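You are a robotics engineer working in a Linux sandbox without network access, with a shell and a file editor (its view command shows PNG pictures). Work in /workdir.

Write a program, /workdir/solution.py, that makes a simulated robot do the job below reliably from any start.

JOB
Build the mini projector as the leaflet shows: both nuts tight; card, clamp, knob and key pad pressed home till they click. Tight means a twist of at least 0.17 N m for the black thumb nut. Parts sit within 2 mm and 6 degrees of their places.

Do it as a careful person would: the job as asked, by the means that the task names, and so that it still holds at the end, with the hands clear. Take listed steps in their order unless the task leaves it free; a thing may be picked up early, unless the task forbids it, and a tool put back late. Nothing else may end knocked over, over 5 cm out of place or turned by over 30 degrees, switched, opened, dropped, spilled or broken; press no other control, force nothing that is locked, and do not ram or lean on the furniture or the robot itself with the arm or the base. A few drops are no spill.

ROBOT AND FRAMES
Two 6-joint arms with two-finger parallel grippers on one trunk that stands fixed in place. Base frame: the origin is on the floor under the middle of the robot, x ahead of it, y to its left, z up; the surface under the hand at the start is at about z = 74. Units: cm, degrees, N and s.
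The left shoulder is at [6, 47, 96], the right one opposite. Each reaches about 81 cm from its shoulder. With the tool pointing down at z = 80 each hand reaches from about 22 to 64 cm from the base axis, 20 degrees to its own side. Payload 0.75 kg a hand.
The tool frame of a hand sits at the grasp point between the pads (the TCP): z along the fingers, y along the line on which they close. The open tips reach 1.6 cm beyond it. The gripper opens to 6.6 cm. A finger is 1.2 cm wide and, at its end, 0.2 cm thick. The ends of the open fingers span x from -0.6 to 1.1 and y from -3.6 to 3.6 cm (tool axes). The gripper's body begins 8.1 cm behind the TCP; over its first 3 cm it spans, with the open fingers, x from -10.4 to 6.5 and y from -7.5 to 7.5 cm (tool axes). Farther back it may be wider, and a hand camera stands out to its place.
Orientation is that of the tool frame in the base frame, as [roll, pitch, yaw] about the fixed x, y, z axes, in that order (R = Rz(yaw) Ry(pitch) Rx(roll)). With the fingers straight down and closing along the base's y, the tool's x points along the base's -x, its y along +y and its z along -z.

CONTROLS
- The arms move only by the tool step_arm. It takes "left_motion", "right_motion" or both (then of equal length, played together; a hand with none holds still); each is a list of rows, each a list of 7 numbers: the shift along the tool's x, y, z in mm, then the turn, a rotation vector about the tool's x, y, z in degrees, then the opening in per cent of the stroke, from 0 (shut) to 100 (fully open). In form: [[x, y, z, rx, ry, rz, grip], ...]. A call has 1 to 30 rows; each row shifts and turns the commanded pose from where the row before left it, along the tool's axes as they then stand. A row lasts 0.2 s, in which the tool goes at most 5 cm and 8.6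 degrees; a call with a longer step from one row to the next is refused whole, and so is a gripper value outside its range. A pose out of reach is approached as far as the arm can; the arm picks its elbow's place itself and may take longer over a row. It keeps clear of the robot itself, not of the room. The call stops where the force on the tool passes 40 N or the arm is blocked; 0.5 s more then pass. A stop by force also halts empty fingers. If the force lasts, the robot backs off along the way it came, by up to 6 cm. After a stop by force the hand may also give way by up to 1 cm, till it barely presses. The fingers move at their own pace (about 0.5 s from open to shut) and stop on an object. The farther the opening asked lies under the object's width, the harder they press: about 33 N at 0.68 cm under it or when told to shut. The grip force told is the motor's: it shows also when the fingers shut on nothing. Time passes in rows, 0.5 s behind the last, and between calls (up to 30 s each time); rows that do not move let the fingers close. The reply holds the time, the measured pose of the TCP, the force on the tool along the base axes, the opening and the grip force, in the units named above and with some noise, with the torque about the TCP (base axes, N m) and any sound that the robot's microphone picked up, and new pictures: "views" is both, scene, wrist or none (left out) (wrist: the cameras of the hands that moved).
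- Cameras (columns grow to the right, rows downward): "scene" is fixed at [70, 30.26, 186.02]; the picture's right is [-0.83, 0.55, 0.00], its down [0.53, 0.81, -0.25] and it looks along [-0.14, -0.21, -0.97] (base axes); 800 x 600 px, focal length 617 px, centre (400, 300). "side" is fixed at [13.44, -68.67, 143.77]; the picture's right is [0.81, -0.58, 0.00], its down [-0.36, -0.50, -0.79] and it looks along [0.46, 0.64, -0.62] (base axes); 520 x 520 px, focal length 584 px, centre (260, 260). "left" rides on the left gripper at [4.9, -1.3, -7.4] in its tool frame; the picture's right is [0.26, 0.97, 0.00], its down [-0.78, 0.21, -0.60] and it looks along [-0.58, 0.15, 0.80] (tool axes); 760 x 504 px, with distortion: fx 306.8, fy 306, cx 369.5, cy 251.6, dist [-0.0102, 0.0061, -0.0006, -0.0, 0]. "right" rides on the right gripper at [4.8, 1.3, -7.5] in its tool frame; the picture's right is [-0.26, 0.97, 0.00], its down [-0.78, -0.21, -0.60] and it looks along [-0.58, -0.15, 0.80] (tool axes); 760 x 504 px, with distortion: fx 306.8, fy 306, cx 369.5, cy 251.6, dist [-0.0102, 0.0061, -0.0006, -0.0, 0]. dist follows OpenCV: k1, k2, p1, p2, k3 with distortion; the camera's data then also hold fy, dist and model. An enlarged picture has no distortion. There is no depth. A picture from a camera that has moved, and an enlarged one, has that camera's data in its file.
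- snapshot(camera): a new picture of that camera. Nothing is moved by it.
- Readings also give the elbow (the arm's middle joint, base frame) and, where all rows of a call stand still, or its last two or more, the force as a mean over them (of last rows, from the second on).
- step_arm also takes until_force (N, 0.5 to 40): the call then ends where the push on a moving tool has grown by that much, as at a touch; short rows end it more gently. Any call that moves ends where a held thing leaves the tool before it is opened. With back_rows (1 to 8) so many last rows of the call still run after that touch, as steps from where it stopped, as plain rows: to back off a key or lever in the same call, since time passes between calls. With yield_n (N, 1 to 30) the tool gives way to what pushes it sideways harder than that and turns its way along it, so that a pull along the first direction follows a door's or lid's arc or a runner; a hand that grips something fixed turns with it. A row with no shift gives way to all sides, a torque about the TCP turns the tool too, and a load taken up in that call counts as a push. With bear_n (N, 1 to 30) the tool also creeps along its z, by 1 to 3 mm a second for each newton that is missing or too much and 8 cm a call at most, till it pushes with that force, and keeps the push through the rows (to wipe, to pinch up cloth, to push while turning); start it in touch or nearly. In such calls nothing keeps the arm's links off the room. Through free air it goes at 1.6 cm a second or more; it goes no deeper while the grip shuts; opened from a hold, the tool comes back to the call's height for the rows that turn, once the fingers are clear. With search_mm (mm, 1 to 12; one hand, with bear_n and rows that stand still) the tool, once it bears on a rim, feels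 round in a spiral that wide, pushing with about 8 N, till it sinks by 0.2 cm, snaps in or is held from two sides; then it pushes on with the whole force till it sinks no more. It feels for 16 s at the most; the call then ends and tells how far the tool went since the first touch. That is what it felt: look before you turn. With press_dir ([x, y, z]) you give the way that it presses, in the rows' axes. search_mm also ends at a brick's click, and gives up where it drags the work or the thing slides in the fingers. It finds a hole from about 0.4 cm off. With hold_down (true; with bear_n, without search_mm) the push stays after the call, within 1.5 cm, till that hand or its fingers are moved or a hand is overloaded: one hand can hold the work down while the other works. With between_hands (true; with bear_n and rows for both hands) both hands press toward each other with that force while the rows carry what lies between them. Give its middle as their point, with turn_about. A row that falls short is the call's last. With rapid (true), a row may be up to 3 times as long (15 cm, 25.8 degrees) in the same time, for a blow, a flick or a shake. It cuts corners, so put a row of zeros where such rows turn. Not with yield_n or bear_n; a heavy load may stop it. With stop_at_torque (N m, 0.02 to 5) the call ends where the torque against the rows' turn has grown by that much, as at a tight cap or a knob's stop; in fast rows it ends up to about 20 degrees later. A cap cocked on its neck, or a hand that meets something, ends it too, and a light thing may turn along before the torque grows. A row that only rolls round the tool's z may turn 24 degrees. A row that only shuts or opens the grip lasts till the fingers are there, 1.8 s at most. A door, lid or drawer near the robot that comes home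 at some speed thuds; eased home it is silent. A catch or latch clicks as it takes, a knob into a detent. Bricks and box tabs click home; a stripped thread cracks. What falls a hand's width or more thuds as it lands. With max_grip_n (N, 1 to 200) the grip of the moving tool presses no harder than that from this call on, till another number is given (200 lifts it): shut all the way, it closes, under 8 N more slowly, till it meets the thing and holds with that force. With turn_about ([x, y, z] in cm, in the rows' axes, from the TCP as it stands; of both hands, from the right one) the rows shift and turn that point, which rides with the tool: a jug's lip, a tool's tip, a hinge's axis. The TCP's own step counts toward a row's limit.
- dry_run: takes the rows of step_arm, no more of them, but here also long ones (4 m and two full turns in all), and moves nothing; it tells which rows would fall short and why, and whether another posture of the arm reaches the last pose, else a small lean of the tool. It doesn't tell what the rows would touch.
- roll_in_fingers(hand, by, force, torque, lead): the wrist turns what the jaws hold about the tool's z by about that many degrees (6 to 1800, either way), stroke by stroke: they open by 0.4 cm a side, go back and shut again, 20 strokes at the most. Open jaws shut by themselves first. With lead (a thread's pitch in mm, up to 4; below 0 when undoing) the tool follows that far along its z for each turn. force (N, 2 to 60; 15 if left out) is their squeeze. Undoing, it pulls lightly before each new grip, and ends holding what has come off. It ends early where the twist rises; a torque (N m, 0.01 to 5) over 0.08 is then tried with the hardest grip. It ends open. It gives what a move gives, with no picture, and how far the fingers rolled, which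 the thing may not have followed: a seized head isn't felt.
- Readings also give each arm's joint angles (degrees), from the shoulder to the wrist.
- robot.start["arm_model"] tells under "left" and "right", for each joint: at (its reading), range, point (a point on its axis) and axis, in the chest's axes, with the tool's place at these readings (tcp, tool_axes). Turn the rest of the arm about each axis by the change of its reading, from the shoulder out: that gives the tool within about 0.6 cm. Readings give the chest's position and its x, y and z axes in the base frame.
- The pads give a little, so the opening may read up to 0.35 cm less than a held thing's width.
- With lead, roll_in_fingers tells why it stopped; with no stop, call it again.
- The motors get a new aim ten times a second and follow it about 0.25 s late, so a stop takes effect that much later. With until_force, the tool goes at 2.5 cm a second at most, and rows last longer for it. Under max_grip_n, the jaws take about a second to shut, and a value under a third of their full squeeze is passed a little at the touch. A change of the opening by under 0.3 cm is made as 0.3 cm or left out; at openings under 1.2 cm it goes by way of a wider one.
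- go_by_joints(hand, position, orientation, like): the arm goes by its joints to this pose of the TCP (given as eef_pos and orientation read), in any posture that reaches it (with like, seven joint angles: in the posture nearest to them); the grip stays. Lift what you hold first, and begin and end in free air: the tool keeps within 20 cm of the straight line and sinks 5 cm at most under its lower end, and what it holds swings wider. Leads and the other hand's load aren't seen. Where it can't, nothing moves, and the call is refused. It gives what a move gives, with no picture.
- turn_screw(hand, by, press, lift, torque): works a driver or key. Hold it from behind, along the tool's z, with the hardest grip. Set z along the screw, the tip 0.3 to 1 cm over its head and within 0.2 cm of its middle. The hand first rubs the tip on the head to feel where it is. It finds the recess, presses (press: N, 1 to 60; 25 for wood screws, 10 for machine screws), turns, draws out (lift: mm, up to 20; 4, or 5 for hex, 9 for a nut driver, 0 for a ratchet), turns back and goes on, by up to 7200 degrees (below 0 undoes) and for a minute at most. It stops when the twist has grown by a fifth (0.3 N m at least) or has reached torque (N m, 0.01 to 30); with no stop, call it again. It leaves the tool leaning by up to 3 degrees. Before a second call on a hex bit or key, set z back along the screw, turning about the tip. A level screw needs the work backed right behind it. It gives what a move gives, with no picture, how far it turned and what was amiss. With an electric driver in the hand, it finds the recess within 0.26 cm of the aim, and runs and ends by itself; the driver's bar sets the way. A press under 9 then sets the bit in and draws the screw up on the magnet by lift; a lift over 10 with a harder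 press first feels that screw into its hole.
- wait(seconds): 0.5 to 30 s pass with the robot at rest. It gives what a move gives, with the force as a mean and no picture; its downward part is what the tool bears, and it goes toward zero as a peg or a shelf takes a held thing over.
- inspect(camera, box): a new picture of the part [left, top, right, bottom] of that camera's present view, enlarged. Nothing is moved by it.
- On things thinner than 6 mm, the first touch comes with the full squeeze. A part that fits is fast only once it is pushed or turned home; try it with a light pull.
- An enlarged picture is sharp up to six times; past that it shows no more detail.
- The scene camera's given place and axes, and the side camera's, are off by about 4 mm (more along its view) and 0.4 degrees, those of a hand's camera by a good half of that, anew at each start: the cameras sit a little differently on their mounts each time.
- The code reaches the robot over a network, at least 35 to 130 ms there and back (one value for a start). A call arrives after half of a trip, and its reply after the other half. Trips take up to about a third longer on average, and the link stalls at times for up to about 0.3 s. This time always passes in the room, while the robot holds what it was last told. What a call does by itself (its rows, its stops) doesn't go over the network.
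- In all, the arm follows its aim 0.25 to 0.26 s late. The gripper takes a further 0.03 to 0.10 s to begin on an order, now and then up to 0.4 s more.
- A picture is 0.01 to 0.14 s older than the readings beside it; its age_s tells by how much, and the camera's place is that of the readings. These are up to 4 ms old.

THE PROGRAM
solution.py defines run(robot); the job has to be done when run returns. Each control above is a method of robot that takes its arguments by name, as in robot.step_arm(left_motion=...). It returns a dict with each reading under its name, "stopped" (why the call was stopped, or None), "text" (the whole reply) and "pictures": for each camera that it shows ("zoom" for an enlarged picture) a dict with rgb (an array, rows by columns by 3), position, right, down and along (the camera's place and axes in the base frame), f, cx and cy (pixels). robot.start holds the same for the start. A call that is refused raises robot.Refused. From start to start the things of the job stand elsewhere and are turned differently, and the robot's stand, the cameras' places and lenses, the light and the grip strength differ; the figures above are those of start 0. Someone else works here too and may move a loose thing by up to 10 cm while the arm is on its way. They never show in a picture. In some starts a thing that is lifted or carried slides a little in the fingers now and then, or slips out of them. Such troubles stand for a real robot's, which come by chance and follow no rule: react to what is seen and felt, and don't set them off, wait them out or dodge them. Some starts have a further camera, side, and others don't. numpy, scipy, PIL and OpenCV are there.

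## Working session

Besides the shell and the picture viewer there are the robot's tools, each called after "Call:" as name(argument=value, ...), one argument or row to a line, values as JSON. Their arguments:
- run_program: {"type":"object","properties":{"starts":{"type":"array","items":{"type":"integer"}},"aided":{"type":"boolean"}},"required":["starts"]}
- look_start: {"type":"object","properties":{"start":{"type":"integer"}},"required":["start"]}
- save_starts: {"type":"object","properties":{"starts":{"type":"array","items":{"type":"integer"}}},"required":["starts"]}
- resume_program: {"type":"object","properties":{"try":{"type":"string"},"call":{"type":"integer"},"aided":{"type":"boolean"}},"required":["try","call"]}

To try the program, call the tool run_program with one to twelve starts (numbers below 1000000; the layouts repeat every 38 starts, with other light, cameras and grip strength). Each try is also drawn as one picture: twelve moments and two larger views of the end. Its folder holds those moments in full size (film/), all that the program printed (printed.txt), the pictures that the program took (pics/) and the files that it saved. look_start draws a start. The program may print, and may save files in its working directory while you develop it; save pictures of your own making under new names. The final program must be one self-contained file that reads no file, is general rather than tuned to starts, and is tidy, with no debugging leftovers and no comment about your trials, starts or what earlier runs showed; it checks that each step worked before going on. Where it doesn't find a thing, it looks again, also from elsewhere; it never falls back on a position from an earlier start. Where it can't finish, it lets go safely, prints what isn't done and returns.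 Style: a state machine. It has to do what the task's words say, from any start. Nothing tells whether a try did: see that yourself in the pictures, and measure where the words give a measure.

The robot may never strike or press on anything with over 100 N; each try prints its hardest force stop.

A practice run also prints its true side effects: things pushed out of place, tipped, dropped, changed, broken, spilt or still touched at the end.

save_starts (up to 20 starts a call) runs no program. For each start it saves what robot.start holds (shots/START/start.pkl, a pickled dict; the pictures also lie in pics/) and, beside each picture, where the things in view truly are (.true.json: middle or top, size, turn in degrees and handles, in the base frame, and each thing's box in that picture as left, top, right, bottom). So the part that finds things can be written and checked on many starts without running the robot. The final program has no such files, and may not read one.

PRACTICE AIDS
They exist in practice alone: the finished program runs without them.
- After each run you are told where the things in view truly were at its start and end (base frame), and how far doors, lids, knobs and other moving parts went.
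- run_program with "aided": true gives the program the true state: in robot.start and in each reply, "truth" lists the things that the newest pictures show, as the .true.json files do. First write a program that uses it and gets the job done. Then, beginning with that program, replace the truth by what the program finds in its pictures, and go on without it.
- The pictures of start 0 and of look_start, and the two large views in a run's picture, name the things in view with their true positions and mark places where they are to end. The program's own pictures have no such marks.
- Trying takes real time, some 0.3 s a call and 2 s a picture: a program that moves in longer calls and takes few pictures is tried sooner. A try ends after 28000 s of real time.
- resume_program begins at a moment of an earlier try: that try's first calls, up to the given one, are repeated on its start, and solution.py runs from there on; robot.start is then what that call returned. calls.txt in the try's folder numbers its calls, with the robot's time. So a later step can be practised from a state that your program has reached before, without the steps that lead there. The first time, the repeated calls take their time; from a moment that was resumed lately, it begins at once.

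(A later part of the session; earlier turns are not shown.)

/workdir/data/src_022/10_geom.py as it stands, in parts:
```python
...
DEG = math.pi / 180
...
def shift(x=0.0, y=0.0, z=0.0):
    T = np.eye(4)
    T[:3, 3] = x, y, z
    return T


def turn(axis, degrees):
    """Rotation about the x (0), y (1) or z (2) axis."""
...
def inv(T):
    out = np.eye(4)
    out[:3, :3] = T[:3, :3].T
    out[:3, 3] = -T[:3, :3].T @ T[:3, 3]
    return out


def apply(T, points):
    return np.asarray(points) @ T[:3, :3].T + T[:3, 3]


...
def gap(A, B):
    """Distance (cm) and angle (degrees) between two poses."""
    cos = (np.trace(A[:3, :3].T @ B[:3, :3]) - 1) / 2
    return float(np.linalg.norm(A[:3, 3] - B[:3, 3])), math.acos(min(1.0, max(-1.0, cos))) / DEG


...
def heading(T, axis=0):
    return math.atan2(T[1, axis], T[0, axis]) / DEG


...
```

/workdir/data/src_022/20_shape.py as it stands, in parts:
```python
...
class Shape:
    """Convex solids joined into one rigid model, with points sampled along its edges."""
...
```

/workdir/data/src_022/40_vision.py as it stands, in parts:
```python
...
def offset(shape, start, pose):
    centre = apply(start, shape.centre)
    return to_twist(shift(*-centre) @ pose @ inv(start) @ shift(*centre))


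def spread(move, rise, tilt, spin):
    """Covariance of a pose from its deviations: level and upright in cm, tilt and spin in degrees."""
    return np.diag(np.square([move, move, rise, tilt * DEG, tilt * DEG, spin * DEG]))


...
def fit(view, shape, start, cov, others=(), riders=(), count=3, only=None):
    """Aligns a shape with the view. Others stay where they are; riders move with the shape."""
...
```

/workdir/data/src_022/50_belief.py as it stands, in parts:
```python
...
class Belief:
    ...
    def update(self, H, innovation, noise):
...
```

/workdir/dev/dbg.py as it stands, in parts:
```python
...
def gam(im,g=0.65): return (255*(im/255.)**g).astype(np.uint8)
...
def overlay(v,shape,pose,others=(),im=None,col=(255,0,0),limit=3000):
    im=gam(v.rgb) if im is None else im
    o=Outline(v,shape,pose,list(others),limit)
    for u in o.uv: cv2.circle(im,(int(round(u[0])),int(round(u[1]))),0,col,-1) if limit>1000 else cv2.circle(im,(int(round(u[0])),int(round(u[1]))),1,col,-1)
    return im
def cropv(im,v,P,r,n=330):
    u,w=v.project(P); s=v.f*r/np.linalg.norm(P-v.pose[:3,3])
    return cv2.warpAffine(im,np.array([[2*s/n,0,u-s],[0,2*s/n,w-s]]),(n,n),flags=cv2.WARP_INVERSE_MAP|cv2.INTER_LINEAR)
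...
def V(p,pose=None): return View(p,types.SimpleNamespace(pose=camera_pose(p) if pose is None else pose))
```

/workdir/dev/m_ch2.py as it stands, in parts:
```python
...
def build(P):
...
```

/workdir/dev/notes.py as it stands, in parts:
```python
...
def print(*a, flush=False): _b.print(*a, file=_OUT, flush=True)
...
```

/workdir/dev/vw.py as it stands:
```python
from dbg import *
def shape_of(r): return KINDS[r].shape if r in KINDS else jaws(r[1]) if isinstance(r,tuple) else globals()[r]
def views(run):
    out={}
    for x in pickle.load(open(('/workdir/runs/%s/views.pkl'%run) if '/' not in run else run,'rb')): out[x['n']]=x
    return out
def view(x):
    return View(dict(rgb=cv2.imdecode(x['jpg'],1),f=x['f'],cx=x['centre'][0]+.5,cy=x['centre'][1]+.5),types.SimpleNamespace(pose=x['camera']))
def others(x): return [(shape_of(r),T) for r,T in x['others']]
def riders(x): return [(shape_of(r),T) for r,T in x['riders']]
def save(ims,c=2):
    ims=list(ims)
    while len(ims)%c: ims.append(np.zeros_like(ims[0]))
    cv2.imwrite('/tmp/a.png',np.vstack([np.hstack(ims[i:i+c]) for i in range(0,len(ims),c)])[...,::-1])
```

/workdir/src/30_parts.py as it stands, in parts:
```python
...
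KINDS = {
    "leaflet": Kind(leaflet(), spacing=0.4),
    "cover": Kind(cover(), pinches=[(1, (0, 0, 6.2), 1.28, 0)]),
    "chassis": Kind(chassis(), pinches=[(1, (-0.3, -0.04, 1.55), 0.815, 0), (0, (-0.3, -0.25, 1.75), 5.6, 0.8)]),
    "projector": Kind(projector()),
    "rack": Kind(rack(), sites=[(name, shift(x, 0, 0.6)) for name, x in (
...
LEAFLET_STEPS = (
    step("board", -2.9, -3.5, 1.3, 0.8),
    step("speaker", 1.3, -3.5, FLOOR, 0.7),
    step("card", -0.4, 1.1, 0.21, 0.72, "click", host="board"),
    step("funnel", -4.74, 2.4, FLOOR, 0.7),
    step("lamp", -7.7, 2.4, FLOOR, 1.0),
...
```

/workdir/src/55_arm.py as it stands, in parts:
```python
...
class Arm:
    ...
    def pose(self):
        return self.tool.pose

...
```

Call:
run_program(
  starts=[0,2,3,5,7,8,9,14],
  aided=true,
)

```text
start 0: the program ran to its end; ended at 653 s after 425 calls; force stops 0; side effects: none; picture: runs/023_start0/film.png
truly, at the start (base frame, cm): projector chassis middle [43.1, 10.3, 77.5], turned -88.0 degrees; finned lamp block middle [39.1, 45.8, 76.2], turned 37.0 degrees; reflector funnel middle [41.0, 38.9, 76.2], turned 87.0 degrees; grooved lens plate middle [53.0, 46.0, 76.8], turned -90.0 degrees; orange heat filter middle [53.0, 38.0, 76.8], turned -90.0 degrees; blue picture panel middle [53.0, 50.0, 76.8], turned -90.0 degrees; grooved lens plate middle [53.0, 34.0, 76.8], turned -90.0 degrees; green framed mirror middle [53.0, 42.0, 76.8], turned -90.0 degrees; cooling fan middle [68.6, 35.2, 76.0], turned -115.0 degrees; green main board middle [56.5, 22.0, 75.0], turned -63.0 degrees; speaker middle [61.6, 50.3, 75.1], turned 159.0 degrees; projector lens middle [31.6, -11.0, 75.8], turned -60.0 degrees; white projector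 cover middle [65.0, -24.5, 77.4], turned 35.0 degrees; red driver card middle [28.4, 28.3, 75.8], turned -84.0 degrees; yellow lens clamp middle [38.2, -22.7, 74.6], turned 59.0 degrees; black thumb nut middle [27.4, -19.7, 74.6], turned 54.0 degrees
truly, at the end (base frame, cm): projector chassis middle [38.0, 8.0, 77.5], turned -151.0 degrees; finned lamp block middle [45.8, 9.6, 77.0], turned -150.0 degrees; reflector funnel middle [43.2, 8.2, 77.0], turned -151.0 degrees; grooved lens plate middle [41.2, 7.1, 77.0], turned -150.0 degrees; orange heat filter middle [40.0, 6.4, 77.0], turned -150.0 degrees; blue picture panel middle [38.7, 5.7, 77.0], turned -151.0 degrees; grooved lens plate middle [37.6, 5.0, 77.0], turned -150.0 degrees; green framed mirror middle [34.1, 3.0, 77.0], turned -105.0 degrees; cooling fan middle [42.1, 14.1, 76.8], turned 30.0 degrees; green main board middle [38.7, 12.4, 76.3], turned -151.0 degrees; speaker middle [35.1, 10.4, 75.9], turned -151.0 degrees; projector lens middle [30.6, 9.2, 77.4], turned -152.0 degrees; white projector cover middle [37.9, 7.9, 79.0], turned -150.0 degrees; red driver card middle [39.6, 11.7, 76.8], turned -151.0 degrees; yellow lens clamp middle [31.9, 6.9, 77.2], turned -150.0 degrees; black thumb nut middle [27.4, -19.7, 74.6], turned 54.0 degrees

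start 2: the program ran to its end; ended at 721 s after 460 calls; force stops 0; side effects: none; picture: runs/023_start2/film.png
truly, at the start (base frame, cm): projector chassis middle [44.9, 6.0, 77.5], turned -93.0 degrees; finned lamp block middle [69.1, 46.1, 76.2], turned 95.0 degrees; reflector funnel middle [30.2, 8.5, 76.2], turned -177.0 degrees; grooved lens plate middle [50.6, 41.3, 76.8], turned -95.0 degrees; orange heat filter middle [49.9, 33.3, 76.8], turned -95.0 degrees; blue picture panel middle [50.9, 45.3, 76.8], turned -95.0 degrees; grooved lens plate middle [49.5, 29.3, 76.8], turned -95.0 degrees; green framed mirror middle [50.2, 37.3, 76.8], turned -95.0 degrees; cooling fan middle [32.6, 2.5, 76.0], turned -59.0 degrees; green main board middle [32.8, 46.9, 75.0], turned -56.0 degrees; speaker middle [38.4, 31.7, 75.1], turned 70.0 degrees; projector lens middle [61.5, 13.3, 75.8], turned 78.0 degrees; white projector cover middle [56.8, -33.1, 77.4], turned -20.0 degrees; red driver card middle [35.1, 24.4, 75.8], turned -87.0 degrees; yellow lens clamp middle [56.6, -3.7, 74.6], turned -93.0 degrees; black thumb nut middle [32.6, -3.2, 74.6], turned -151.0 degrees
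truly, at the end (base frame, cm): projector chassis middle [33.5, 10.3, 77.5], turned -90.0 degrees; finned lamp block middle [36.0, 18.0, 77.0], turned -90.0 degrees; reflector funnel middle [36.0, 15.0, 77.0], turned -90.0 degrees; grooved lens plate middle [36.0, 12.6, 77.0], turned -90.0 degrees; orange heat filter middle [35.9, 11.2, 77.0], turned -90.0 degrees; blue picture panel middle [35.9, 9.9, 77.0], turned -90.0 degrees; grooved lens plate middle [35.9, 8.4, 77.0], turned -90.0 degrees; green framed mirror middle [35.8, 4.4, 77.0], turned -45.0 degrees; cooling fan middle [30.2, 16.9, 76.8], turned -90.0 degrees; green main board middle [30.0, 13.2, 76.3], turned -90.0 degrees; speaker middle [30.0, 9.0, 75.9], turned -90.0 degrees; projector lens middle [28.8, 4.5, 77.4], turned -90.0 degrees; white projector cover middle [33.5, 10.3, 79.0], turned -90.0 degrees; red driver card middle [31.1, 13.6, 76.8], turned 89.0 degrees; black thumb nut middle [32.1, -16.3, 74.6], turned -163.0 degrees; black thumb nut middle [27.7, -22.3, 74.6], turned 118.0 degrees

start 3: the program ran to its end; ended at 711 s after 479 calls; force stops 1, the hardest at 42 N; side effects: none; picture: runs/023_start3/film.png
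truly, at the start (base frame, cm): projector chassis middle [40.0, 13.0, 77.5], turned -90.0 degrees; finned lamp block middle [30.2, 39.0, 76.2], turned 110.0 degrees; reflector funnel middle [51.9, 22.8, 76.2], turned -88.0 degrees; grooved lens plate middle [47.2, 46.4, 76.8], turned -90.0 degrees; orange heat filter middle [47.1, 38.4, 76.8], turned -90.0 degrees; blue picture panel middle [47.2, 50.4, 76.8], turned -90.0 degrees; grooved lens plate middle [47.1, 34.4, 76.8], turned -90.0 degrees; green framed mirror middle [47.1, 42.4, 76.8], turned -90.0 degrees; cooling fan middle [55.9, 45.1, 76.0], turned -89.0 degrees; green main board middle [31.3, 30.4, 75.0], turned 98.0 degrees; speaker middle [28.3, 18.0, 75.1], turned -9.0 degrees; projector lens middle [52.9, 12.0, 75.8], turned -76.0 degrees; white projector cover middle [47.3, -21.4, 77.4], turned 151.0 degrees; red driver card middle [24.7, 30.6, 75.8], turned -110.0 degrees; yellow lens clamp middle [25.0, 9.2, 74.6], turned -76.0 degrees; black thumb nut middle [50.9, -2.2, 74.6], turned -64.0 degrees
truly, at the end (base frame, cm): projector chassis middle [34.4, 6.3, 77.5], turned -167.0 degrees; finned lamp block middle [42.4, 5.7, 77.0], turned -167.0 degrees; reflector funnel middle [39.6, 5.0, 77.0], turned -167.0 degrees; grooved lens plate middle [37.2, 4.5, 77.0], turned -166.0 degrees; orange heat filter middle [35.9, 4.1, 77.0], turned -167.0 degrees; blue picture panel middle [34.5, 3.9, 77.0], turned -167.0 degrees; grooved lens plate middle [33.1, 3.5, 77.0], turned -166.0 degrees; green framed mirror middle [29.3, 2.6, 77.0], turned -121.0 degrees; cooling fan middle [40.0, 11.0, 76.8], turned 13.0 degrees; speaker middle [32.2, 9.4, 75.9], turned 13.0 degrees; projector lens middle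 [27.6, 9.5, 77.4], turned -164.0 degrees; white projector cover middle [34.4, 6.2, 79.0], turned -167.0 degrees; red driver card middle [37.0, 9.3, 76.8], turned 13.0 degrees; yellow lens clamp middle [28.2, 6.9, 77.3], turned -167.0 degrees; black thumb nut middle [50.9, -2.2, 74.6], turned -64.0 degrees; black thumb nut middle [32.5, -32.8, 74.6], turned 31.0 degrees

start 5: the program ran to its end; ended at 647 s after 484 calls; force stops 0; side effects: none; picture: runs/023_start5/film.png
truly, at the start (base frame, cm): projector chassis middle [44.6, 11.3, 77.5], turned 85.0 degrees; finned lamp block middle [39.8, 28.6, 76.2], turned 104.0 degrees; reflector funnel middle [52.8, 53.0, 76.2], turned 70.0 degrees; grooved lens plate middle [48.0, 41.0, 76.8], turned -90.0 degrees; orange heat filter middle [48.0, 33.0, 76.8], turned -90.0 degrees; blue picture panel middle [48.0, 45.0, 76.8], turned -90.0 degrees; grooved lens plate middle [48.0, 29.0, 76.8], turned -90.0 degrees; green framed mirror middle [48.0, 37.0, 76.8], turned -90.0 degrees; cooling fan middle [54.2, -6.9, 76.0], turned -43.0 degrees; green main board middle [56.8, 21.4, 75.0], turned 75.0 degrees; speaker middle [40.0, 50.5, 75.1], turned 68.0 degrees; projector lens middle [29.5, 6.8, 75.8], turned -100.0 degrees; white projector cover middle [54.4, -30.3, 77.4], turned 87.0 degrees; red driver card middle [23.6, 25.0, 75.8], turned -121.0 degrees; yellow lens clamp middle [58.2, -14.2, 74.6], turned 67.0 degrees; black thumb nut middle [57.5, -0.2, 74.6], turned 139.0 degrees
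truly, at the end (base frame, cm): projector chassis middle [34.2, 2.1, 77.5], turned 14.0 degrees; finned lamp block middle [39.8, 28.6, 76.2], turned 104.0 degrees; reflector funnel middle [52.8, 53.0, 76.2], turned 70.0 degrees; grooved lens plate middle [48.0, 41.0, 76.8], turned -90.0 degrees; orange heat filter middle [48.0, 33.0, 76.8], turned -90.0 degrees; blue picture panel middle [48.0, 45.0, 76.8], turned -90.0 degrees; grooved lens plate middle [48.0, 29.0, 76.8], turned -90.0 degrees; green framed mirror middle [48.0, 37.0, 76.8], turned -90.0 degrees; cooling fan middle [54.2, -6.9, 76.0], turned -43.0 degrees; green main board middle [32.0, -2.5, 77.0], turned 15.0 degrees; speaker middle [36.3, -1.0, 75.9], turned 14.0 degrees; projector lens middle [32.0, 20.5, 75.8], turned -179.0 degrees; white projector cover middle [54.4, -30.3, 77.4], turned 87.0 degrees; red driver card middle [31.4, -1.5, 77.6], turned 13.0 degrees; yellow lens clamp middle [58.2, -14.2, 74.6], turned 67.0 degrees; black thumb nut middle [57.5, -0.2, 74.6], turned 139.0 degrees

start 7: the program ran to its end; ended at 845 s after 526 calls; force stops 0; side effects: none; picture: runs/023_start7/film.png
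truly, at the start (base frame, cm): projector chassis middle [53.7, 12.5, 77.5], turned -1.0 degrees; finned lamp block middle [35.7, 15.5, 76.2], turned 61.0 degrees; reflector funnel middle [39.2, 40.7, 76.2], turned -81.0 degrees; grooved lens plate middle [61.5, 39.4, 76.8], turned -106.0 degrees; orange heat filter middle [59.3, 31.8, 76.8], turned -106.0 degrees; blue picture panel middle [62.7, 43.3, 76.8], turned -106.0 degrees; grooved lens plate middle [58.1, 27.9, 76.8], turned -106.0 degrees; green framed mirror middle [60.4, 35.6, 76.8], turned -106.0 degrees; cooling fan middle [46.6, 57.1, 76.0], turned -99.0 degrees; green main board middle [69.6, 11.9, 75.0], turned 61.0 degrees; speaker middle [39.9, 51.6, 75.1], turned -67.0 degrees; projector lens middle [48.2, -21.5, 75.8], turned -141.0 degrees; white projector cover middle [65.1, -32.2, 77.4], turned 163.0 degrees; red driver card middle [46.1, 28.9, 75.8], turned -89.0 degrees; yellow lens clamp middle [61.9, -1.2, 74.6], turned -121.0 degrees; black thumb nut middle [55.7, 2.1, 74.6], turned 111.0 degrees
truly, at the end (base frame, cm): projector chassis middle [37.3, 4.1, 77.5], turned -90.0 degrees; finned lamp block middle [39.8, 11.7, 77.0], turned -91.0 degrees; reflector funnel middle [39.8, 8.8, 77.0], turned -90.0 degrees; grooved lens plate middle [39.8, 2.2, 77.0], turned 90.0 degrees; orange heat filter middle [39.7, 5.0, 77.0], turned -90.0 degrees; blue picture panel middle [39.7, 3.6, 77.0], turned -90.0 degrees; grooved lens plate middle [39.7, 6.4, 77.0], turned 89.0 degrees; green framed mirror middle [39.7, -1.8, 77.0], turned 135.0 degrees; cooling fan middle [34.1, 10.7, 76.8], turned 90.0 degrees; green main board middle [33.9, 7.0, 76.3], turned -91.0 degrees; speaker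 middle [33.8, 2.8, 75.9], turned 90.0 degrees; projector lens middle [30.7, -1.8, 77.1], turned -71.0 degrees; white projector cover middle [65.1, -32.2, 77.4], turned 163.0 degrees; red driver card middle [35.0, 7.3, 76.8], turned 88.0 degrees; yellow lens clamp middle [61.9, -1.2, 74.6], turned -121.0 degrees; black thumb nut middle [55.7, 2.1, 74.6], turned 111.0 degrees

start 8: the program ran to its end; ended at 812 s after 529 calls; force stops 3, the hardest at 43 N; side effects: pj cover is still touched; picture: runs/023_start8/film.png
truly, at the start (base frame, cm): projector chassis middle [47.0, 2.7, 77.5], turned -54.0 degrees; finned lamp block middle [30.9, 50.7, 76.2], turned -28.0 degrees; reflector funnel middle [57.6, 48.9, 76.2], turned 82.0 degrees; grooved lens plate middle [48.6, 34.3, 76.8], turned -66.0 degrees; orange heat filter middle [51.7, 27.0, 76.8], turned -66.0 degrees; blue picture panel middle [47.0, 38.0, 76.8], turned -66.0 degrees; grooved lens plate middle [53.3, 23.3, 76.8], turned -66.0 degrees; green framed mirror middle [50.2, 30.7, 76.8], turned -66.0 degrees; cooling fan middle [35.4, 39.8, 76.0], turned -106.0 degrees; green main board middle [26.1, 5.0, 75.0], turned -17.0 degrees; speaker middle [36.5, 46.2, 75.1], turned 108.0 degrees; projector lens middle [59.3, -14.7, 75.8], turned -175.0 degrees; white projector cover middle [52.6, -27.8, 77.4], turned 167.0 degrees; red driver card middle [24.8, 13.9, 75.8], turned -111.0 degrees; yellow lens clamp middle [36.4, -29.4, 74.6], turned -21.0 degrees; black thumb nut middle [30.2, -39.6, 74.6], turned -70.0 degrees
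truly, at the end (base frame, cm): projector chassis middle [36.0, 2.9, 77.5], turned -107.0 degrees; finned lamp block middle [40.6, 9.5, 77.0], turned -107.0 degrees; reflector funnel middle [39.7, 6.7, 77.0], turned -107.0 degrees; grooved lens plate middle [39.0, 4.4, 77.0], turned -107.0 degrees; orange heat filter middle [38.6, 3.2, 77.0], turned 73.0 degrees; blue picture panel middle [38.2, 1.8, 77.0], turned 73.0 degrees; grooved lens plate middle [37.8, 0.4, 77.0], turned -107.0 degrees; green framed mirror middle [36.6, -3.3, 77.0], turned -62.0 degrees; cooling fan middle [34.8, 10.2, 76.8], turned 73.0 degrees; green main board middle [33.5, 6.7, 76.3], turned -107.0 degrees; speaker middle [32.3, 2.7, 75.9], turned 73.0 degrees; projector lens middle [29.8, -1.1, 77.7], turned -108.0 degrees; white projector cover middle [52.9, -34.4, 77.4], turned 162.0 degrees; red driver card middle [34.7, 6.8, 76.8], turned -108.0 degrees; yellow lens clamp middle [36.1, -35.6, 74.6], turned 30.0 degrees; black thumb nut middle [30.2, -39.6, 74.6], turned -70.0 degrees

start 9: the program ran to its end; ended at 892 s after 544 calls; force stops 0; side effects: none; picture: runs/023_start9/film.png
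truly, at the start (base frame, cm): projector chassis middle [47.2, 16.1, 77.5], turned -1.0 degrees; finned lamp block middle [41.3, 27.4, 76.2], turned 118.0 degrees; reflector funnel middle [62.4, 25.0, 76.2], turned -72.0 degrees; grooved lens plate middle [53.0, 46.0, 76.8], turned -90.0 degrees; orange heat filter middle [53.0, 38.0, 76.8], turned -90.0 degrees; blue picture panel middle [53.0, 50.0, 76.8], turned -90.0 degrees; grooved lens plate middle [53.0, 34.0, 76.8], turned -90.0 degrees; green framed mirror middle [53.0, 42.0, 76.8], turned -90.0 degrees; cooling fan middle [57.7, 2.8, 76.0], turned 156.0 degrees; green main board middle [44.3, 35.0, 75.0], turned -47.0 degrees; speaker middle [30.8, 21.9, 75.1], turned 119.0 degrees; projector lens middle [29.0, -2.4, 75.8], turned 26.0 degrees; white projector cover middle [58.2, -17.7, 77.4], turned -81.0 degrees; red driver card middle [33.0, 35.6, 75.8], turned -61.0 degrees; yellow lens clamp middle [28.6, -14.7, 74.6], turned 128.0 degrees; black thumb nut middle [39.6, -27.3, 74.6], turned -75.0 degrees
truly, at the end (base frame, cm): projector chassis middle [38.1, 8.0, 77.5], turned -151.0 degrees; finned lamp block middle [46.0, 9.6, 77.0], turned -151.0 degrees; reflector funnel middle [43.4, 8.2, 77.0], turned -151.0 degrees; grooved lens plate middle [41.4, 7.1, 77.0], turned -150.0 degrees; orange heat filter middle [40.2, 6.4, 77.0], turned -151.0 degrees; blue picture panel middle [38.9, 5.7, 77.0], turned -151.0 degrees; grooved lens plate middle [37.7, 5.0, 77.0], turned -150.0 degrees; green framed mirror middle [34.3, 3.0, 77.0], turned -105.0 degrees; cooling fan middle [42.3, 14.1, 76.8], turned 29.0 degrees; green main board middle [38.9, 12.4, 76.3], turned -151.0 degrees; speaker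 middle [35.3, 10.4, 75.9], turned 29.0 degrees; projector lens middle [28.5, 26.8, 75.8], turned 95.0 degrees; white projector cover middle [58.2, -17.7, 77.4], turned -81.0 degrees; red driver card middle [39.8, 11.7, 76.8], turned 29.0 degrees; yellow lens clamp middle [28.6, -14.7, 74.6], turned 128.0 degrees; black thumb nut middle [39.6, -27.3, 74.6], turned -75.0 degrees

start 14: the program ran to its end; ended at 397 s after 246 calls; force stops 0; side effects: none; picture: runs/023_start14/film.png
truly, at the start (base frame, cm): projector chassis middle [42.5, 1.0, 77.5], turned 96.0 degrees; finned lamp block middle [44.7, 29.9, 76.2], turned -33.0 degrees; reflector funnel middle [42.9, 42.5, 76.2], turned 62.0 degrees; grooved lens plate middle [53.7, 31.4, 76.8], turned -92.0 degrees; orange heat filter middle [53.3, 23.4, 76.8], turned -92.0 degrees; blue picture panel middle [53.8, 35.4, 76.8], turned -92.0 degrees; grooved lens plate middle [53.1, 19.4, 76.8], turned -92.0 degrees; green framed mirror middle [53.5, 27.4, 76.8], turned -92.0 degrees; cooling fan middle [58.2, 1.1, 76.0], turned 168.0 degrees; green main board middle [42.0, 22.7, 75.0], turned 39.0 degrees; speaker middle [24.9, 29.6, 75.1], turned 144.0 degrees; projector lens middle [55.1, -6.6, 75.8], turned -56.0 degrees; white projector cover middle [51.7, -37.0, 77.4], turned 51.0 degrees; red driver card middle [25.7, 20.4, 75.8], turned -76.0 degrees; yellow lens clamp middle [25.7, 6.8, 74.6], turned -23.0 degrees; black thumb nut middle [48.3, -18.6, 74.6], turned 76.0 degrees
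truly, at the end (base frame, cm): projector chassis middle [35.4, 4.2, 77.5], turned -105.0 degrees; finned lamp block middle [44.7, 29.9, 76.2], turned -33.0 degrees; reflector funnel middle [42.9, 42.5, 76.2], turned 62.0 degrees; grooved lens plate middle [53.7, 31.4, 76.8], turned -92.0 degrees; orange heat filter middle [53.3, 23.4, 76.8], turned -92.0 degrees; blue picture panel middle [53.8, 35.4, 76.8], turned -92.0 degrees; grooved lens plate middle [53.1, 19.4, 76.8], turned -92.0 degrees; green framed mirror middle [53.5, 27.4, 76.8], turned -92.0 degrees; cooling fan middle [58.2, 1.1, 76.0], turned 168.0 degrees; green main board middle [32.8, 7.9, 76.3], turned -105.0 degrees; speaker middle [31.7, 3.9, 75.9], turned 75.0 degrees; projector lens middle [55.1, -6.6, 75.8], turned -56.0 degrees; white projector cover middle [51.7, -37.0, 77.4], turned 51.0 degrees; red driver card middle [25.7, 20.4, 75.8], turned -76.0 degrees; yellow lens clamp middle [31.3, 27.8, 74.6], turned 60.0 degrees; black thumb nut middle [48.3, -18.6, 74.6], turned 76.0 degrees
```

```bash
cd /workdir; cat > dev/rep.py <<'E'
import sys,re,glob
def brief(path):
    out=[];cur=''
    for l in open(path):
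        l=l.rstrip(); s=l.strip()
        if s.startswith('plan'):
            p=s.split(); name=' '.join(p[1:p.index('left' if 'left' in p and ('right' not in p or p.index('left')<p.index('right')) else 'right')])
            tag=name[:6]+('*' if ' + ' in s else '')
            if not out or out[-1]!='\t'+tag: out.append('\t'+tag)
        elif s.startswith('DOWN'): out.append('R' if 'RIM' in s else 'in')
        elif s.startswith('press 0'): out.append('p%s%s'%(s.split()[3],'C' if 'CLICK' in s else ''))
        elif s.startswith('PUSH_HOME'): out.append('PUSH')
        elif s.startswith('VERIFY #'): p=s.split(); i=p.index('snug'); out.append('v%s/%s'%(p[i+1][1:],p[i+3][1:]))
        elif s.startswith('TEXT') and ('stopped' in s or 'heard' in s and 'snap' not in s): out.append('{%s}'%re.sub(r'TEXT |stopped in row \d+ |; the commanded.*','',s)[:70])
        elif s.startswith('TEXT') and 'snap' in s: out.append('snap')
        elif s.startswith(('SURVEY','SWEEP','LET_GO','HUNT')): out.append(s.split()[0])
        elif not l.startswith(' ') and not re.match(r'[A-Z_]+ t=',l): out.append('<<%s>>'%s[:110])
    return ' '.join(out).replace('\t','| ')
for d in sorted(glob.glob('/workdir/runs/%s_start*'%sys.argv[1]),key=lambda d:int(d.split('start')[-1])):
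    if len(sys.argv)>2 and d.split('start')[-1] not in sys.argv[2:]: continue
    print(d.split('/')[-1],brief(d+'/log.txt'),'\n')
E
python dev/rep.py 023
```

```text
023_start0 SURVEY | keypad <<grasp: the keypad has moved>> | keypad <<approach: the keypad is not where it was>> | nut | chassi | board in v.51/.51 | speake in v.58/.61 | card in snap p-0.17C v.39/.40 | funnel in v.56/.55 | lamp in v.59/.59 | orange in v.49/.50 | white  in v.69/.61 | white  R R R in v.72/.73 | blue p R in p0.31 v.40/.43 | fan in v.53/.55 | mirror in v.50/.51 | lens in v.42/.47 | clamp* | clamp in snap p-0.10C v.54/.55 | cover* | cover in v.65/.69 <<dev stop>> 

023_start2 SURVEY | funnel | fan | nut | chassi | board in v.49/.49 | speake in v.42/.44 | card in snap p-0.14C v.40/.40 | funnel R R in v.62/.63 | lamp in v.56/.56 | orange in v.43/.47 | white  in v.66/.67 | white  in v.62/.66 | blue p R R R in v.40/.43 | fan in v.42/.34 | mirror in v.45/.46 | lens in v.36/.40 | clamp* | clamp in snap p-0.09C v.50/.57 | cover* | cover R R in v.68/.68 <<dev stop>> 

023_start3 SURVEY | clamp | chassi | board in v.51/.51 | speake in v.58/.63 | card R R R in snap p0.16C v.45/.49 | funnel in v.50/.51 | lamp in v.54/.52 | orange R in v.53/.54 | white  in v.65/.63 | white  R in v.66/.60 | blue p in v.42/.43 | fan in v.45/.45 | mirror in v.52/.52 | lens in p0.31 v.08/.46 <<verify: the lens does not sit right>> | lens in v.30/.40 <<verify: the lens does not sit right>> | lens in v.13/.43 <<verify: the lens does not sit right>> | lens in p0.07 v.46/.47 | clamp* | clamp in p-0.01 PUSH {c449 (left hand): the force on the tool passed its limit at 42 N (the } v.51/.55 | cover in v.67/.69 <<dev stop>> 

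023_start5 SURVEY | lens <<grasp: the lens has moved>> | lens <<approach: the lens is not where it was>> | lens | chassi | board in v.51/.51 | speake R in v.47/.54 v.55/.63 v.37/.42 | card R R snap R p0.84C v.03/.25 v0.00/.50 <<verify: the card does not sit right>> | card <<approach: the card is not where it was>> SURVEY SWEEP | card <<approach: the card is not where it was>> SURVEY SWEEP <<sweep: cannot find the card>> SURVEY SWEEP <<sweep: cannot find the card>> <<dev stop>> 

023_start7 SURVEY | lamp | chassi | board* | board {c84 (left hand): the held thing left the tool} <<carry: the left arm stopped in row 1 (left hand): the held thing left the tool; the commanded pose is now the >> SURVEY | board in v.56/.58 | speake <<grasp: the speaker has moved>> | speake <<approach: the speaker is not where it was>> | speake in p-0.10 v.52/.46 | card in snap p-0.17C v.33/.30 | funnel R in p-0.07 v.55/.52 | lamp R in v.53/.60 v.65/.63 | orange R in v.56/.60 | white  in v.80/.80 | white  R R R R R R R R <<insert: the white plate does not enter its seat>> | white  in v.68/.74 | blue p in v.46/.46 | fan in p0.14 v.40/.42 | mirror R R R in v.55/.55 | lens in p0.28 v.18/.40 <<verify: the lens does not sit right>> | lens in p0.33 v.06/.08 v.05/.08 v.06/.07 v.05/.09 <<verify: the lens does not sit right>> SURVEY SWEEP <<sweep: cannot find the lens>> <<dev stop>> 

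023_start8 SURVEY | board | knob | chassi | board in v.55/.55 | speake in v.57/.56 | card in snap p-0.18C v.56/.43 | funnel in v.63/.63 | lamp in v.57/.57 | orange in p0.07 v.51/.55 | white  in v.69/.57 | white  in v.76/.78 | blue p in v.54/.58 | fan in v.29/.45 <<verify: the fan does not sit right>> | fan R R R R R R R R <<insert: the fan does not enter its seat>> | fan R R R R R R R R <<insert: the fan does not enter its seat>> | fan in v.34/.44 v.38/.31 | mirror in v.59/.59 | lens in p-0.15 v.09/.40 <<verify: the lens does not sit right>> | lens in p0.10 v.45/.48 | clamp* {c509 (right hand): the force on the tool passed its limit at 43 N (the} <<grasp: the right arm stopped in row 3 (right hand): the force on the tool passed its limit at 43 N (the readin>> | clamp* {c519 (right hand): the force on the tool passed its limit at 43 N (the} <<grasp: the right arm stopped in row 3 (right hand): the force on the tool passed its limit at 43 N (the readin>> | clamp* {c529 (right hand): the force on the tool passed its limit at 41 N (the} <<grasp: the right arm stopped in row 3 (right hand): the force on the tool passed its limit at 41 N (the readin>> <<dev stop>> 

023_start9 SURVEY | lens | fan <<grasp: the fingers do not get down to the fan>> | fan <<grasp: the fingers do not get down to the fan>> | fan | lens | keypad <<grasp: the fingers do not get down to the keypad>> | keypad | knob | chassi | board in v.52/.52 | speake in v.57/.49 | card in snap p-0.12C v.30/.23 | funnel in v.55/.56 | lamp in v.65/.66 | orange R R R in v.55/.57 | white  in v.66/.54 | white  R in v.70/.71 | blue p in p0.01 v.40/.42 | fan* | fan in v.43/.47 | mirror in v.53/.53 | lens in p-0.00 v.14/.38 <<verify: the lens does not sit right>> | lens in v.13/.40 <<verify: the lens does not sit right>> | lens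 in p0.27 v.08/.15 v.05/.09 v.04/.08 v.04/.11 <<verify: the lens does not sit right>> SURVEY SWEEP <<sweep: cannot find the lens>> <<dev stop>> 

023_start14 SURVEY | clamp | chassi | board R in v.55/.55 | speake R in v.45/.56 v.62/.56 | card <<approach: the card is not where it was>> SURVEY SWEEP <<sweep: cannot find the card>> SURVEY SWEEP <<choose: no way to take the card>> <<choose: no way to take the card>> <<choose: no way to take the card>> <<choose: no way to take the card>> <<choose: no way to take the card>> <<dev stop>> 
```

```bash
cd /workdir; mkdir -p data/v; for s in 0 2 3 5 7 8 9 14; do cp runs/023_start$s/views.pkl data/v/023_$s.pkl; done; du -sh data/v; cat > dev/lg.py <<'E'
import sys,re
# lg.py RUN name [nth] [max]: log lines from the nth 'plan name' on, until the plan of another thing
L=open('/workdir/runs/%s/log.txt'%sys.argv[1]).read().split('\n'); name=sys.argv[2]; n=int(sys.argv[3]) if len(sys.argv)>3 else 0; mx=int(sys.argv[4]) if len(sys.argv)>4 else 60
idx=[i for i,l in enumerate(L) if l.strip().startswith('plan '+name)]
out=[]
for l in L[idx[n]:]:
    if l.strip().startswith('plan') and not l.strip().startswith('plan '+name): break
    m=re.match(r'([A-Z_]+) t=(\d+) cpu=\d+ (c\d+)',l)
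    if m: out.append(m.group(1)+' '+m.group(3)); continue
    s=l.strip()[:170]
    if out and re.fullmatch(r'[A-Z_]+ c\d+',out[-1]): out[-1]+=' '+s
    else: out.append(' '+s)
print('\n'.join(out[:mx]))
E
python dev/lg.py 023_start3 lens 0 50; cat dev/sh.py
```

```text
117M	data/v
 plan lens left w3.0 lean0->(27,9)0
APPROACH c299 see #127 lens 0.40 d=[0.2 -0.1 -2.6] [-0.1 0.1 -0.1] err [-4 0 -2]
GRASP c301 servo [-0.8 1.3 -2.4]
 see #128 lens 0.41 d=[0.6 0.1 -1.6] [-0.1 0.4 0.0] err [-4 0 -2]
 servo [0.7 -0.3 2.5] [-0.4 -0.8 -1.3]
 grip 2.82 of 3.00 f=32.2
LIFT c306
CARRY c307 see #129 lens 0.49 d=[1.1 -2.4 -3.1] [-2.2 -0.0 -0.5] err [-4 -3 -3]
 see #130 chassis 0.41 d=[-0.3 0.7 0.0] [0.4 0.0 0.1] err [-5 1 1]
INSERT c309 servo [1.6 -0.7 2.3]
 see #131 lens 0.45 d=[0.2 -0.3 -0.4] [-0.4 0.2 -0.1] err [-4 -3 -3]
 see #132 chassis 0.44 d=[0.0 -0.1 -0.0] [-0.1 0.0 0.0] err [-5 0 0]
 servo [1.6 -2.5 1.7] [1.4 -3.4 1.4] [0.4 -0.9 1.0]
 DOWN h 0.70 of 1.30 xy[0.7 -1.1] F[-1 2 0]
 servo [-0.6 0.2 -6.6]
PRESS c315 press 6 h 0.41 F[-3 6 14]
 press 11 h 0.41 F[1 2 14]
 press 0 h 0.31 F[2 1 16]
RELEASE c318
VERIFY c320 TRUTH c321 projector lens [52.9 12.0 75.8] -> [27.5 10.0 78.0] tilt 8 yaw -166.0
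 see #133 chassis 0.44 d=[-0.2 0.0 0.3] [0.0 -0.1 -0.0] err [-5 0 1]
 VERIFY #134 lens snug 0.08 loose 0.46 [-0.9 4.7 5.0] [-9.1 4.1 -0.2]
 verify: the lens does not sit right
RECOVER c321
CHOOSE c323 plan lens left w3.0 lean10->(27,9)0
APPROACH c323 see #135 chassis 0.52 d=[0.1 0.2 -0.3] [-0.1 0.1 -0.1] err [-5 1 0]
 see #136 lens 0.38 d=[0.1 -0.6 -0.9] [0.4 -0.8 0.2] err [-4 -2 -2]
GRASP c325 servo [-0.6 3.7 -1.9]
 see #137 chassis 0.52 d=[-0.1 0.1 0.2] [0.0 0.0 0.0] err [-5 1 1]
 see #138 lens 0.38 d=[-0.1 -0.0 0.5] [-1.3 5.4 -0.8] err [-5 -2 -1]
 servo [-0.4 0.4 -0.1] [-1.2 0.5 -0.8]
 grip 2.85 of 3.00 f=32.1
LIFT c330
CARRY c331 see #139 lens 0.47 d=[0.4 -0.4 0.4] [1.0 0.7 0.3] err [-5 -1 -2]
 see #140 chassis 0.45 d=[0.2 0.0 0.4] [0.3 0.0 0.0] err [-5 0 1]
INSERT c333 servo [-1.3 -1.2 0.5]
 see #141 lens 0.38 d=[-0.1 -0.0 -0.1] [0.3 0.1 -0.0] err [-5 -1 -3]
 see #142 chassis 0.47 d=[0.2 -0.0 -0.0] [-0.0 -0.0 0.1] err [-5 0 0]
 servo [-0.1 0.3 1.3] [0.3 0.1 -0.5] [0.3 0.6 -0.1]
 DOWN h 0.81 of 1.30 xy[0.2 0.7] F[0 -1 0]
 servo [0.1 0.3 -2.4]
RELEASE c339
VERIFY c341 TRUTH c342 projector lens [27.5 10.0 78.0] -> [27.7 9.5 77.4] tilt 4 yaw -166.0
 see #143 chassis 0.43 d=[-0.2 0.3 -0.1] [-0.1 0.0 -0.1] err [-5 1 0]
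 VERIFY #144 lens snug 0.30 loose 0.40 [1.5 -2.1 -4.4] [-3.2 -1.1 0.5]
 verify: the lens does not sit right
RECOVER c342
CHOOSE c344 plan lens right w3.5 lean22->(27,9)25
CALIBRATE c346 fingers 0.73 [0.27 0.04 -0.28]
 see #145 chassis 0.50 d=[5.4 -2.7 -0.6] [-1.9 -1.5 5.7] err [0 -2 -0]
import sys,cv2,numpy as np
# usage: sh.py run ids... -> /tmp/a.png
run=sys.argv[1]; ids=sys.argv[2:]
ims=[cv2.imread('/workdir/runs/%s/o%03d.jpg'%(run,int(i))) for i in ids]
W,H=(760,504) if len(ims)<=4 else (570,378)
ims=[cv2.resize(i,(W,H),interpolation=cv2.INTER_AREA) for i in ims]
c=min(len(ims),2 if len(ims)<=4 else 3)
while len(ims)%c: ims.append(np.zeros_like(ims[0]))
cv2.imwrite('/tmp/a.png',np.vstack([np.hstack(ims[i:i+c]) for i in range(0,len(ims),c)]))
```

```bash
cd /workdir/dev; export OMP_NUM_THREADS=1 OPENBLAS_NUM_THREADS=1; cat > raw.py <<'E'
from vw import *
import sys
# raw.py radius run:n ... -> plain crops
ims=[]; R=float(sys.argv[1])
for a in sys.argv[2:]:
    run,ns=a.split(':'); V=views('/workdir/data/v/%s.pkl'%run)
    for n in ns.split(','):
        x=V[int(n.rstrip('o'))]; v=view(x); sh=shape_of(x['name'])
        im=overlay(v,sh,x['fit'],others(x),limit=700) if n.endswith('o') else gam(v.rgb,0.6)
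        ims.append(cropv(im,v,apply(x['fit'],sh.centre),R,500))
save(ims,min(3,len(ims)))
E
grep -h "VERIFY #.* lens" ../runs/023_start{0,2,3,7,8,9}/log.txt; grep -H "TRUTH.*lens \[" ../runs/023_start{0,2,3,7,8,9}/log.txt | cut -c13-; python raw.py 4.5 023_3:134,144,144o
```

```text
   VERIFY #134 lens snug 0.42 loose 0.47 [0.4 0.7 -2.2] [3.1 -6.1 0.1]
   VERIFY #142 lens snug 0.36 loose 0.40 [0.4 0.2 -2.0] [8.5 -1.3 -0.5]
   VERIFY #134 lens snug 0.08 loose 0.46 [-0.9 4.7 5.0] [-9.1 4.1 -0.2]
   VERIFY #144 lens snug 0.30 loose 0.40 [1.5 -2.1 -4.4] [-3.2 -1.1 0.5]
   VERIFY #157 lens snug 0.13 loose 0.43 [0.0 1.6 -1.0] [-11.5 -4.9 0.2]
   VERIFY #167 lens snug 0.46 loose 0.47 [-0.3 -0.7 -1.4] [1.2 -4.8 1.0]
   VERIFY #165 lens snug 0.18 loose 0.40 [-4.1 -0.1 4.0] [5.2 -6.3 0.5]
   VERIFY #175 lens snug 0.06 loose 0.08 [-8.1 3.3 0.9] [-3.6 14.7 9.4]
   VERIFY #177 lens snug 0.05 loose 0.08 [-7.7 1.5 2.6] [-0.7 15.6 -0.4]
   VERIFY #179 lens snug 0.06 loose 0.07 [2.7 3.7 2.4] [2.2 -16.7 14.6]
   VERIFY #181 lens snug 0.05 loose 0.09 [7.9 -1.4 -13.2] [1.4 10.2 3.5]
   VERIFY #186 lens snug 0.09 loose 0.40 [1.0 -0.7 5.1] [9.3 13.6 0.3]
   VERIFY #196 lens snug 0.45 loose 0.48 [2.5 -0.1 -2.9] [-1.6 -0.9 -0.4]
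   VERIFY #151 lens snug 0.14 loose 0.38 [-1.4 0.2 0.2] [-8.6 -7.6 -2.3]
   VERIFY #161 lens snug 0.13 loose 0.40 [-1.6 3.2 4.2] [-11.7 1.6 -0.9]
   VERIFY #171 lens snug 0.08 loose 0.15 [-1.4 -2.9 -8.8] [-6.5 -7.1 4.1]
   VERIFY #173 lens snug 0.05 loose 0.09 [-3.8 -1.9 0.6] [0.4 -0.6 3.3]
   VERIFY #175 lens snug 0.04 loose 0.08 [0.6 2.0 0.9] [-0.8 0.6 -3.8]
   VERIFY #177 lens snug 0.04 loose 0.11 [-0.7 1.1 -4.4] [-7.3 -5.2 -3.9]
start0/log.txt:   TRUTH c339 projector lens [31.6 -11.0 75.8] -> [30.6 9.3 77.4] tilt 0 yaw -151.0
start2/log.txt:   TRUTH c365 projector lens [61.5 13.3 75.8] -> [28.8 4.6 77.4] tilt 0 yaw -90.0
start3/log.txt:   TRUTH c321 projector lens [52.9 12.0 75.8] -> [27.5 10.0 78.0] tilt 8 yaw -166.0
start3/log.txt:   TRUTH c342 projector lens [27.5 10.0 78.0] -> [27.7 9.5 77.4] tilt 4 yaw -166.0
start7/log.txt:   TRUTH c443 projector lens [48.2 -21.5 75.8] -> [32.1 -1.7 78.0] tilt 7 yaw -91.0
start7/log.txt:   TRUTH c470 projector lens [32.1 -1.7 78.0] -> [30.7 -1.8 77.1] tilt 31 yaw -71.0
start8/log.txt:   TRUTH c465 projector lens [59.3 -14.7 75.8] -> [29.9 -1.3 78.2] tilt 15 yaw -106.0
start8/log.txt:   TRUTH c488 projector lens [29.9 -1.3 78.2] -> [29.8 -1.1 77.7] tilt 5 yaw -108.0
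start9/log.txt:   TRUTH c95 projector lens [29.0 -2.4 75.8] -> [31.5 -24.9 75.8] tilt 0 yaw -31.0
start9/log.txt:   TRUTH c429 projector lens [31.5 -24.9 75.8] -> [30.6 9.3 77.6] tilt 11 yaw -153.0
start9/log.txt:   TRUTH c453 projector lens [30.6 9.3 77.6] -> [30.5 9.6 78.0] tilt 10 yaw -151.0
start9/log.txt:   TRUTH c477 projector lens [30.5 9.6 78.0] -> [29.8 10.5 83.1] tilt 40 yaw -140.0
start9/log.txt:   TRUTH c479 projector lens [29.8 10.5 83.1] -> [28.5 26.8 75.8] tilt 124 yaw 95.0
```

View /tmp/a.png

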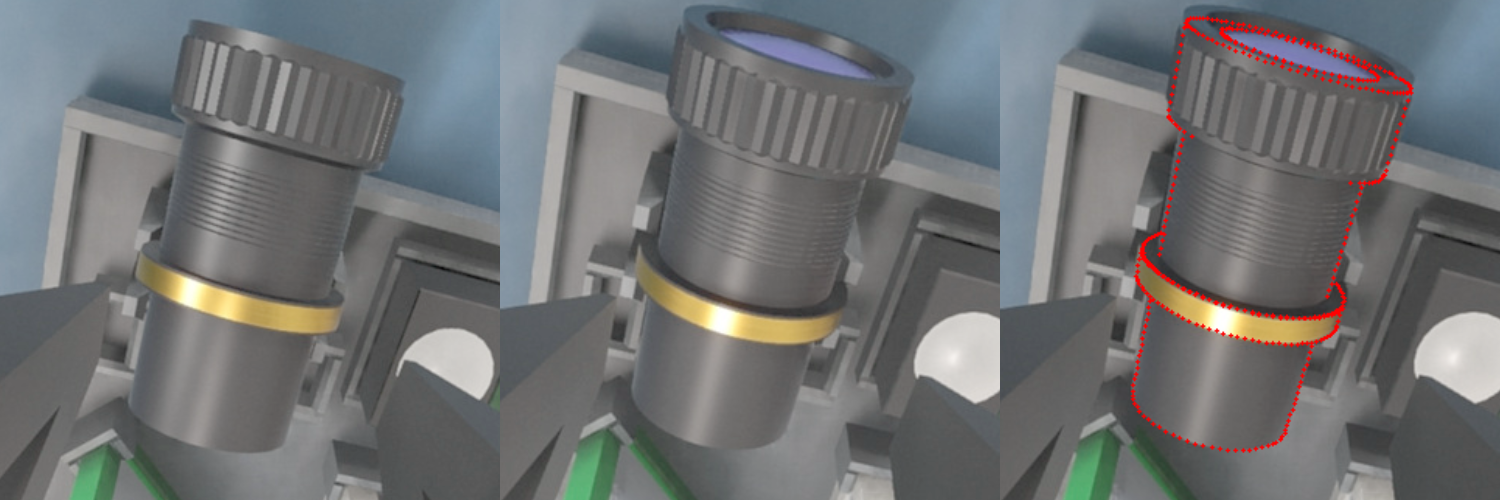

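```bash
cd /workdir/dev; export OMP_NUM_THREADS=1 OPENBLAS_NUM_THREADS=1; cat > m4.py <<'E'
from ba import *
from vw import *
import glob,sys
ALL=[]
for p in sorted(glob.glob('/workdir/data/v/02[3-9]*.pkl')):
    ALL+=[dict(x,src=p.split('/')[-1][:-4]) for x in views(p).values()]
TN=dict(lens='projector lens',keypad='key',projector='chassis'); TN.update({'white plate':'grooved','orange plate':'orange','blue plate':'blue'})
def tr(x,name,near):
    c=[t for t in x['truth'] if TN.get(name,name) in t['name']]
    return min(c,key=lambda t:np.linalg.norm(np.array(t['centre'])-near)) if c else None
def gather(name,least=0.28,classes='tsh'):
    obs=[]; sh=KINDS[name].shape
    for x in ALL:
        if x['name']!=name or x['merit']<least: continue
        O=dict((r,T) for r,T in x['others'] if isinstance(r,str)); c=apply(x['fit'],sh.centre); cls=None
        if x['parent']=='NoneType':
            if abs(x['pose'][2,:3]).max()<.9995: continue
            cam=x['camera'][:3,3]; z=apply(x['pose'],sh.centre)[2]; c2=cam+(c-cam)*(z-cam[2])/(c[2]-cam[2])
            start=shift(*c2)@turn(2,heading(x['fit']@inv(x['pose'])))@shift(*-apply(x['pose'],sh.centre))@x['pose']; cov=spread(.3,.06,.3,3); cls='t'
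        elif x['parent']=='Thing':
            S=[O[s.host]@s.seat@tw for s in LEAFLET_STEPS if s.name==name and s.host in O for tw in KINDS[name].twins]
            if not S: continue
            start=min(S,key=lambda T:gap(T,x['fit'])[0]+gap(T,x['fit'])[1]/20); t=tr(x,name,c)
            if gap(start,x['fit'])[0]>.7 or (t and (t['tilt']>1 or abs(t['centre'][2]-apply(start,sh.centre)[2])>.15)): continue
            cov=spread(.05,.04,.5,.5); cls='s'
        else: start=x['fit']; cov=spread(.2,.2,3,3); cls='h'
        if cls in classes: obs.append(dict(view=view(x),pose=start if cls!='h' else x['fit'],start=start,cov=cov,others=others(x)+[(s_,x['fit']@R) for s_,R in riders(x)],x=x,cls=cls))
    return obs
def bias(name,sh=None,obs=None):
    sh=sh or KINDS[name].shape; out={}
    for o in obs or gather(name,classes='ts'):
        if o['cls']=='h': continue
        v=o['view']; ray=apply(o['start'],sh.centre)-v.pose[:3,3]; r6=np.r_[ray,0,0,0]
        F=fit(v,sh,o['start'],spread(.1,.1,2,2)+np.outer(r6,r6)*.03**2,o['others'])
        d=offset(sh,o['start'],F.pose); R=v.pose[:3,:3]
        out.setdefault(o['cls'],[]).append(np.r_[100*d[:3]@ray/(ray@ray),F.merit,(R.T@d[3:]/DEG)[:2]])
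    return name+' '+' | '.join('%s n%d depth%% %.1f+-%.1f merit %.2f pitch %.1f+-%.1f roll %.1f+-%.1f'%(k,len(a),np.median(a,0)[0],np.std(a,0)[0],np.median(a,0)[1],np.median(a,0)[2],np.std(a,0)[2],np.median(a,0)[3],np.std(a,0)[3]) for k,a in sorted(out.items()))
def show(build,P,obs,n=4):
    sh=Shape(build(P)); return [cropv(overlay(o['view'],sh,o['pose'],o['others'],limit=900),o['view'],apply(o['pose'],sh.centre),sh.radius*1.15,380) for o in obs[::max(1,len(obs)//n)][:n]]
if __name__=='__main__':
    for n in sys.argv[1:] or [n for n,k in KINDS.items() if k.pinches]: print(bias(n),flush=True)
E
time python m4.py
```

```text
cover s n3 depth% 1.0+-0.3 merit 0.69 pitch -0.0+-0.1 roll 0.4+-0.4 | t n10 depth% 1.2+-0.9 merit 0.65 pitch 0.1+-0.3 roll 0.1+-0.2
chassis t n418 depth% -0.0+-0.4 merit 0.57 pitch -0.0+-0.6 roll -0.0+-0.3
board s n24 depth% 0.6+-0.8 merit 0.50 pitch -0.5+-1.0 roll 0.5+-1.2 | t n22 depth% 0.6+-0.5 merit 0.64 pitch -0.3+-0.3 roll -0.0+-0.2
speaker s n10 depth% -0.7+-0.6 merit 0.57 pitch 1.2+-1.9 roll -1.1+-1.8 | t n17 depth% 0.7+-0.3 merit 0.65 pitch -0.6+-0.5 roll 0.3+-0.5
card s n4 depth% -0.3+-1.5 merit 0.40 pitch 0.3+-1.3 roll 1.1+-1.7
funnel s n6 depth% -0.1+-0.5 merit 0.55 pitch -0.3+-0.2 roll -0.0+-0.5 | t n14 depth% 0.0+-0.4 merit 0.65 pitch -0.6+-0.3 roll -0.0+-0.1
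lamp s n7 depth% -0.2+-0.3 merit 0.57 pitch -0.7+-0.7 roll 0.3+-0.4 | t n14 depth% -0.3+-0.3 merit 0.48 pitch -0.7+-0.4 roll -0.0+-0.3
orange plate s n6 depth% -0.2+-0.4 merit 0.54 pitch -1.6+-0.9 roll -1.0+-1.2
white plate s n11 depth% -0.7+-1.4 merit 0.71 pitch -0.4+-1.7 roll 0.0+-1.3
blue plate s n5 depth% -0.3+-0.4 merit 0.46 pitch -0.3+-2.0 roll -1.2+-1.4
mirror s n6 depth% -0.3+-0.2 merit 0.51 pitch 0.2+-0.0 roll -0.1+-0.3
fan s n5 depth% -1.9+-2.6 merit 0.48 pitch -0.8+-1.3 roll 0.5+-1.7 | t n24 depth% 0.3+-1.0 merit 0.60 pitch -0.0+-0.5 roll -0.2+-0.9
lens s n2 depth% 1.4+-0.1 merit 0.42 pitch -0.4+-0.7 roll 1.1+-1.1 | t n17 depth% 1.6+-1.1 merit 0.46 pitch -0.1+-1.6 roll -1.0+-1.7
clamp s n3 depth% -0.3+-0.5 merit 0.55 pitch 0.1+-0.6 roll -0.3+-0.8 | t n24 depth% 0.7+-0.9 merit 0.52 pitch -0.2+-1.7 roll 0.3+-0.8
nut t n4 depth% -0.2+-0.7 merit 0.54 pitch 1.3+-2.9 roll 0.9+-0.9
keypad t n5 depth% -2.5+-1.1 merit 0.59 pitch 0.1+-0.3 roll 0.7+-0.6
knob t n5 depth% -0.6+-0.3 merit 0.40 pitch 1.5+-0.5 roll -0.6+-0.5
real	1m2.275s
user	0m55.142s
sys	0m4.045s
```

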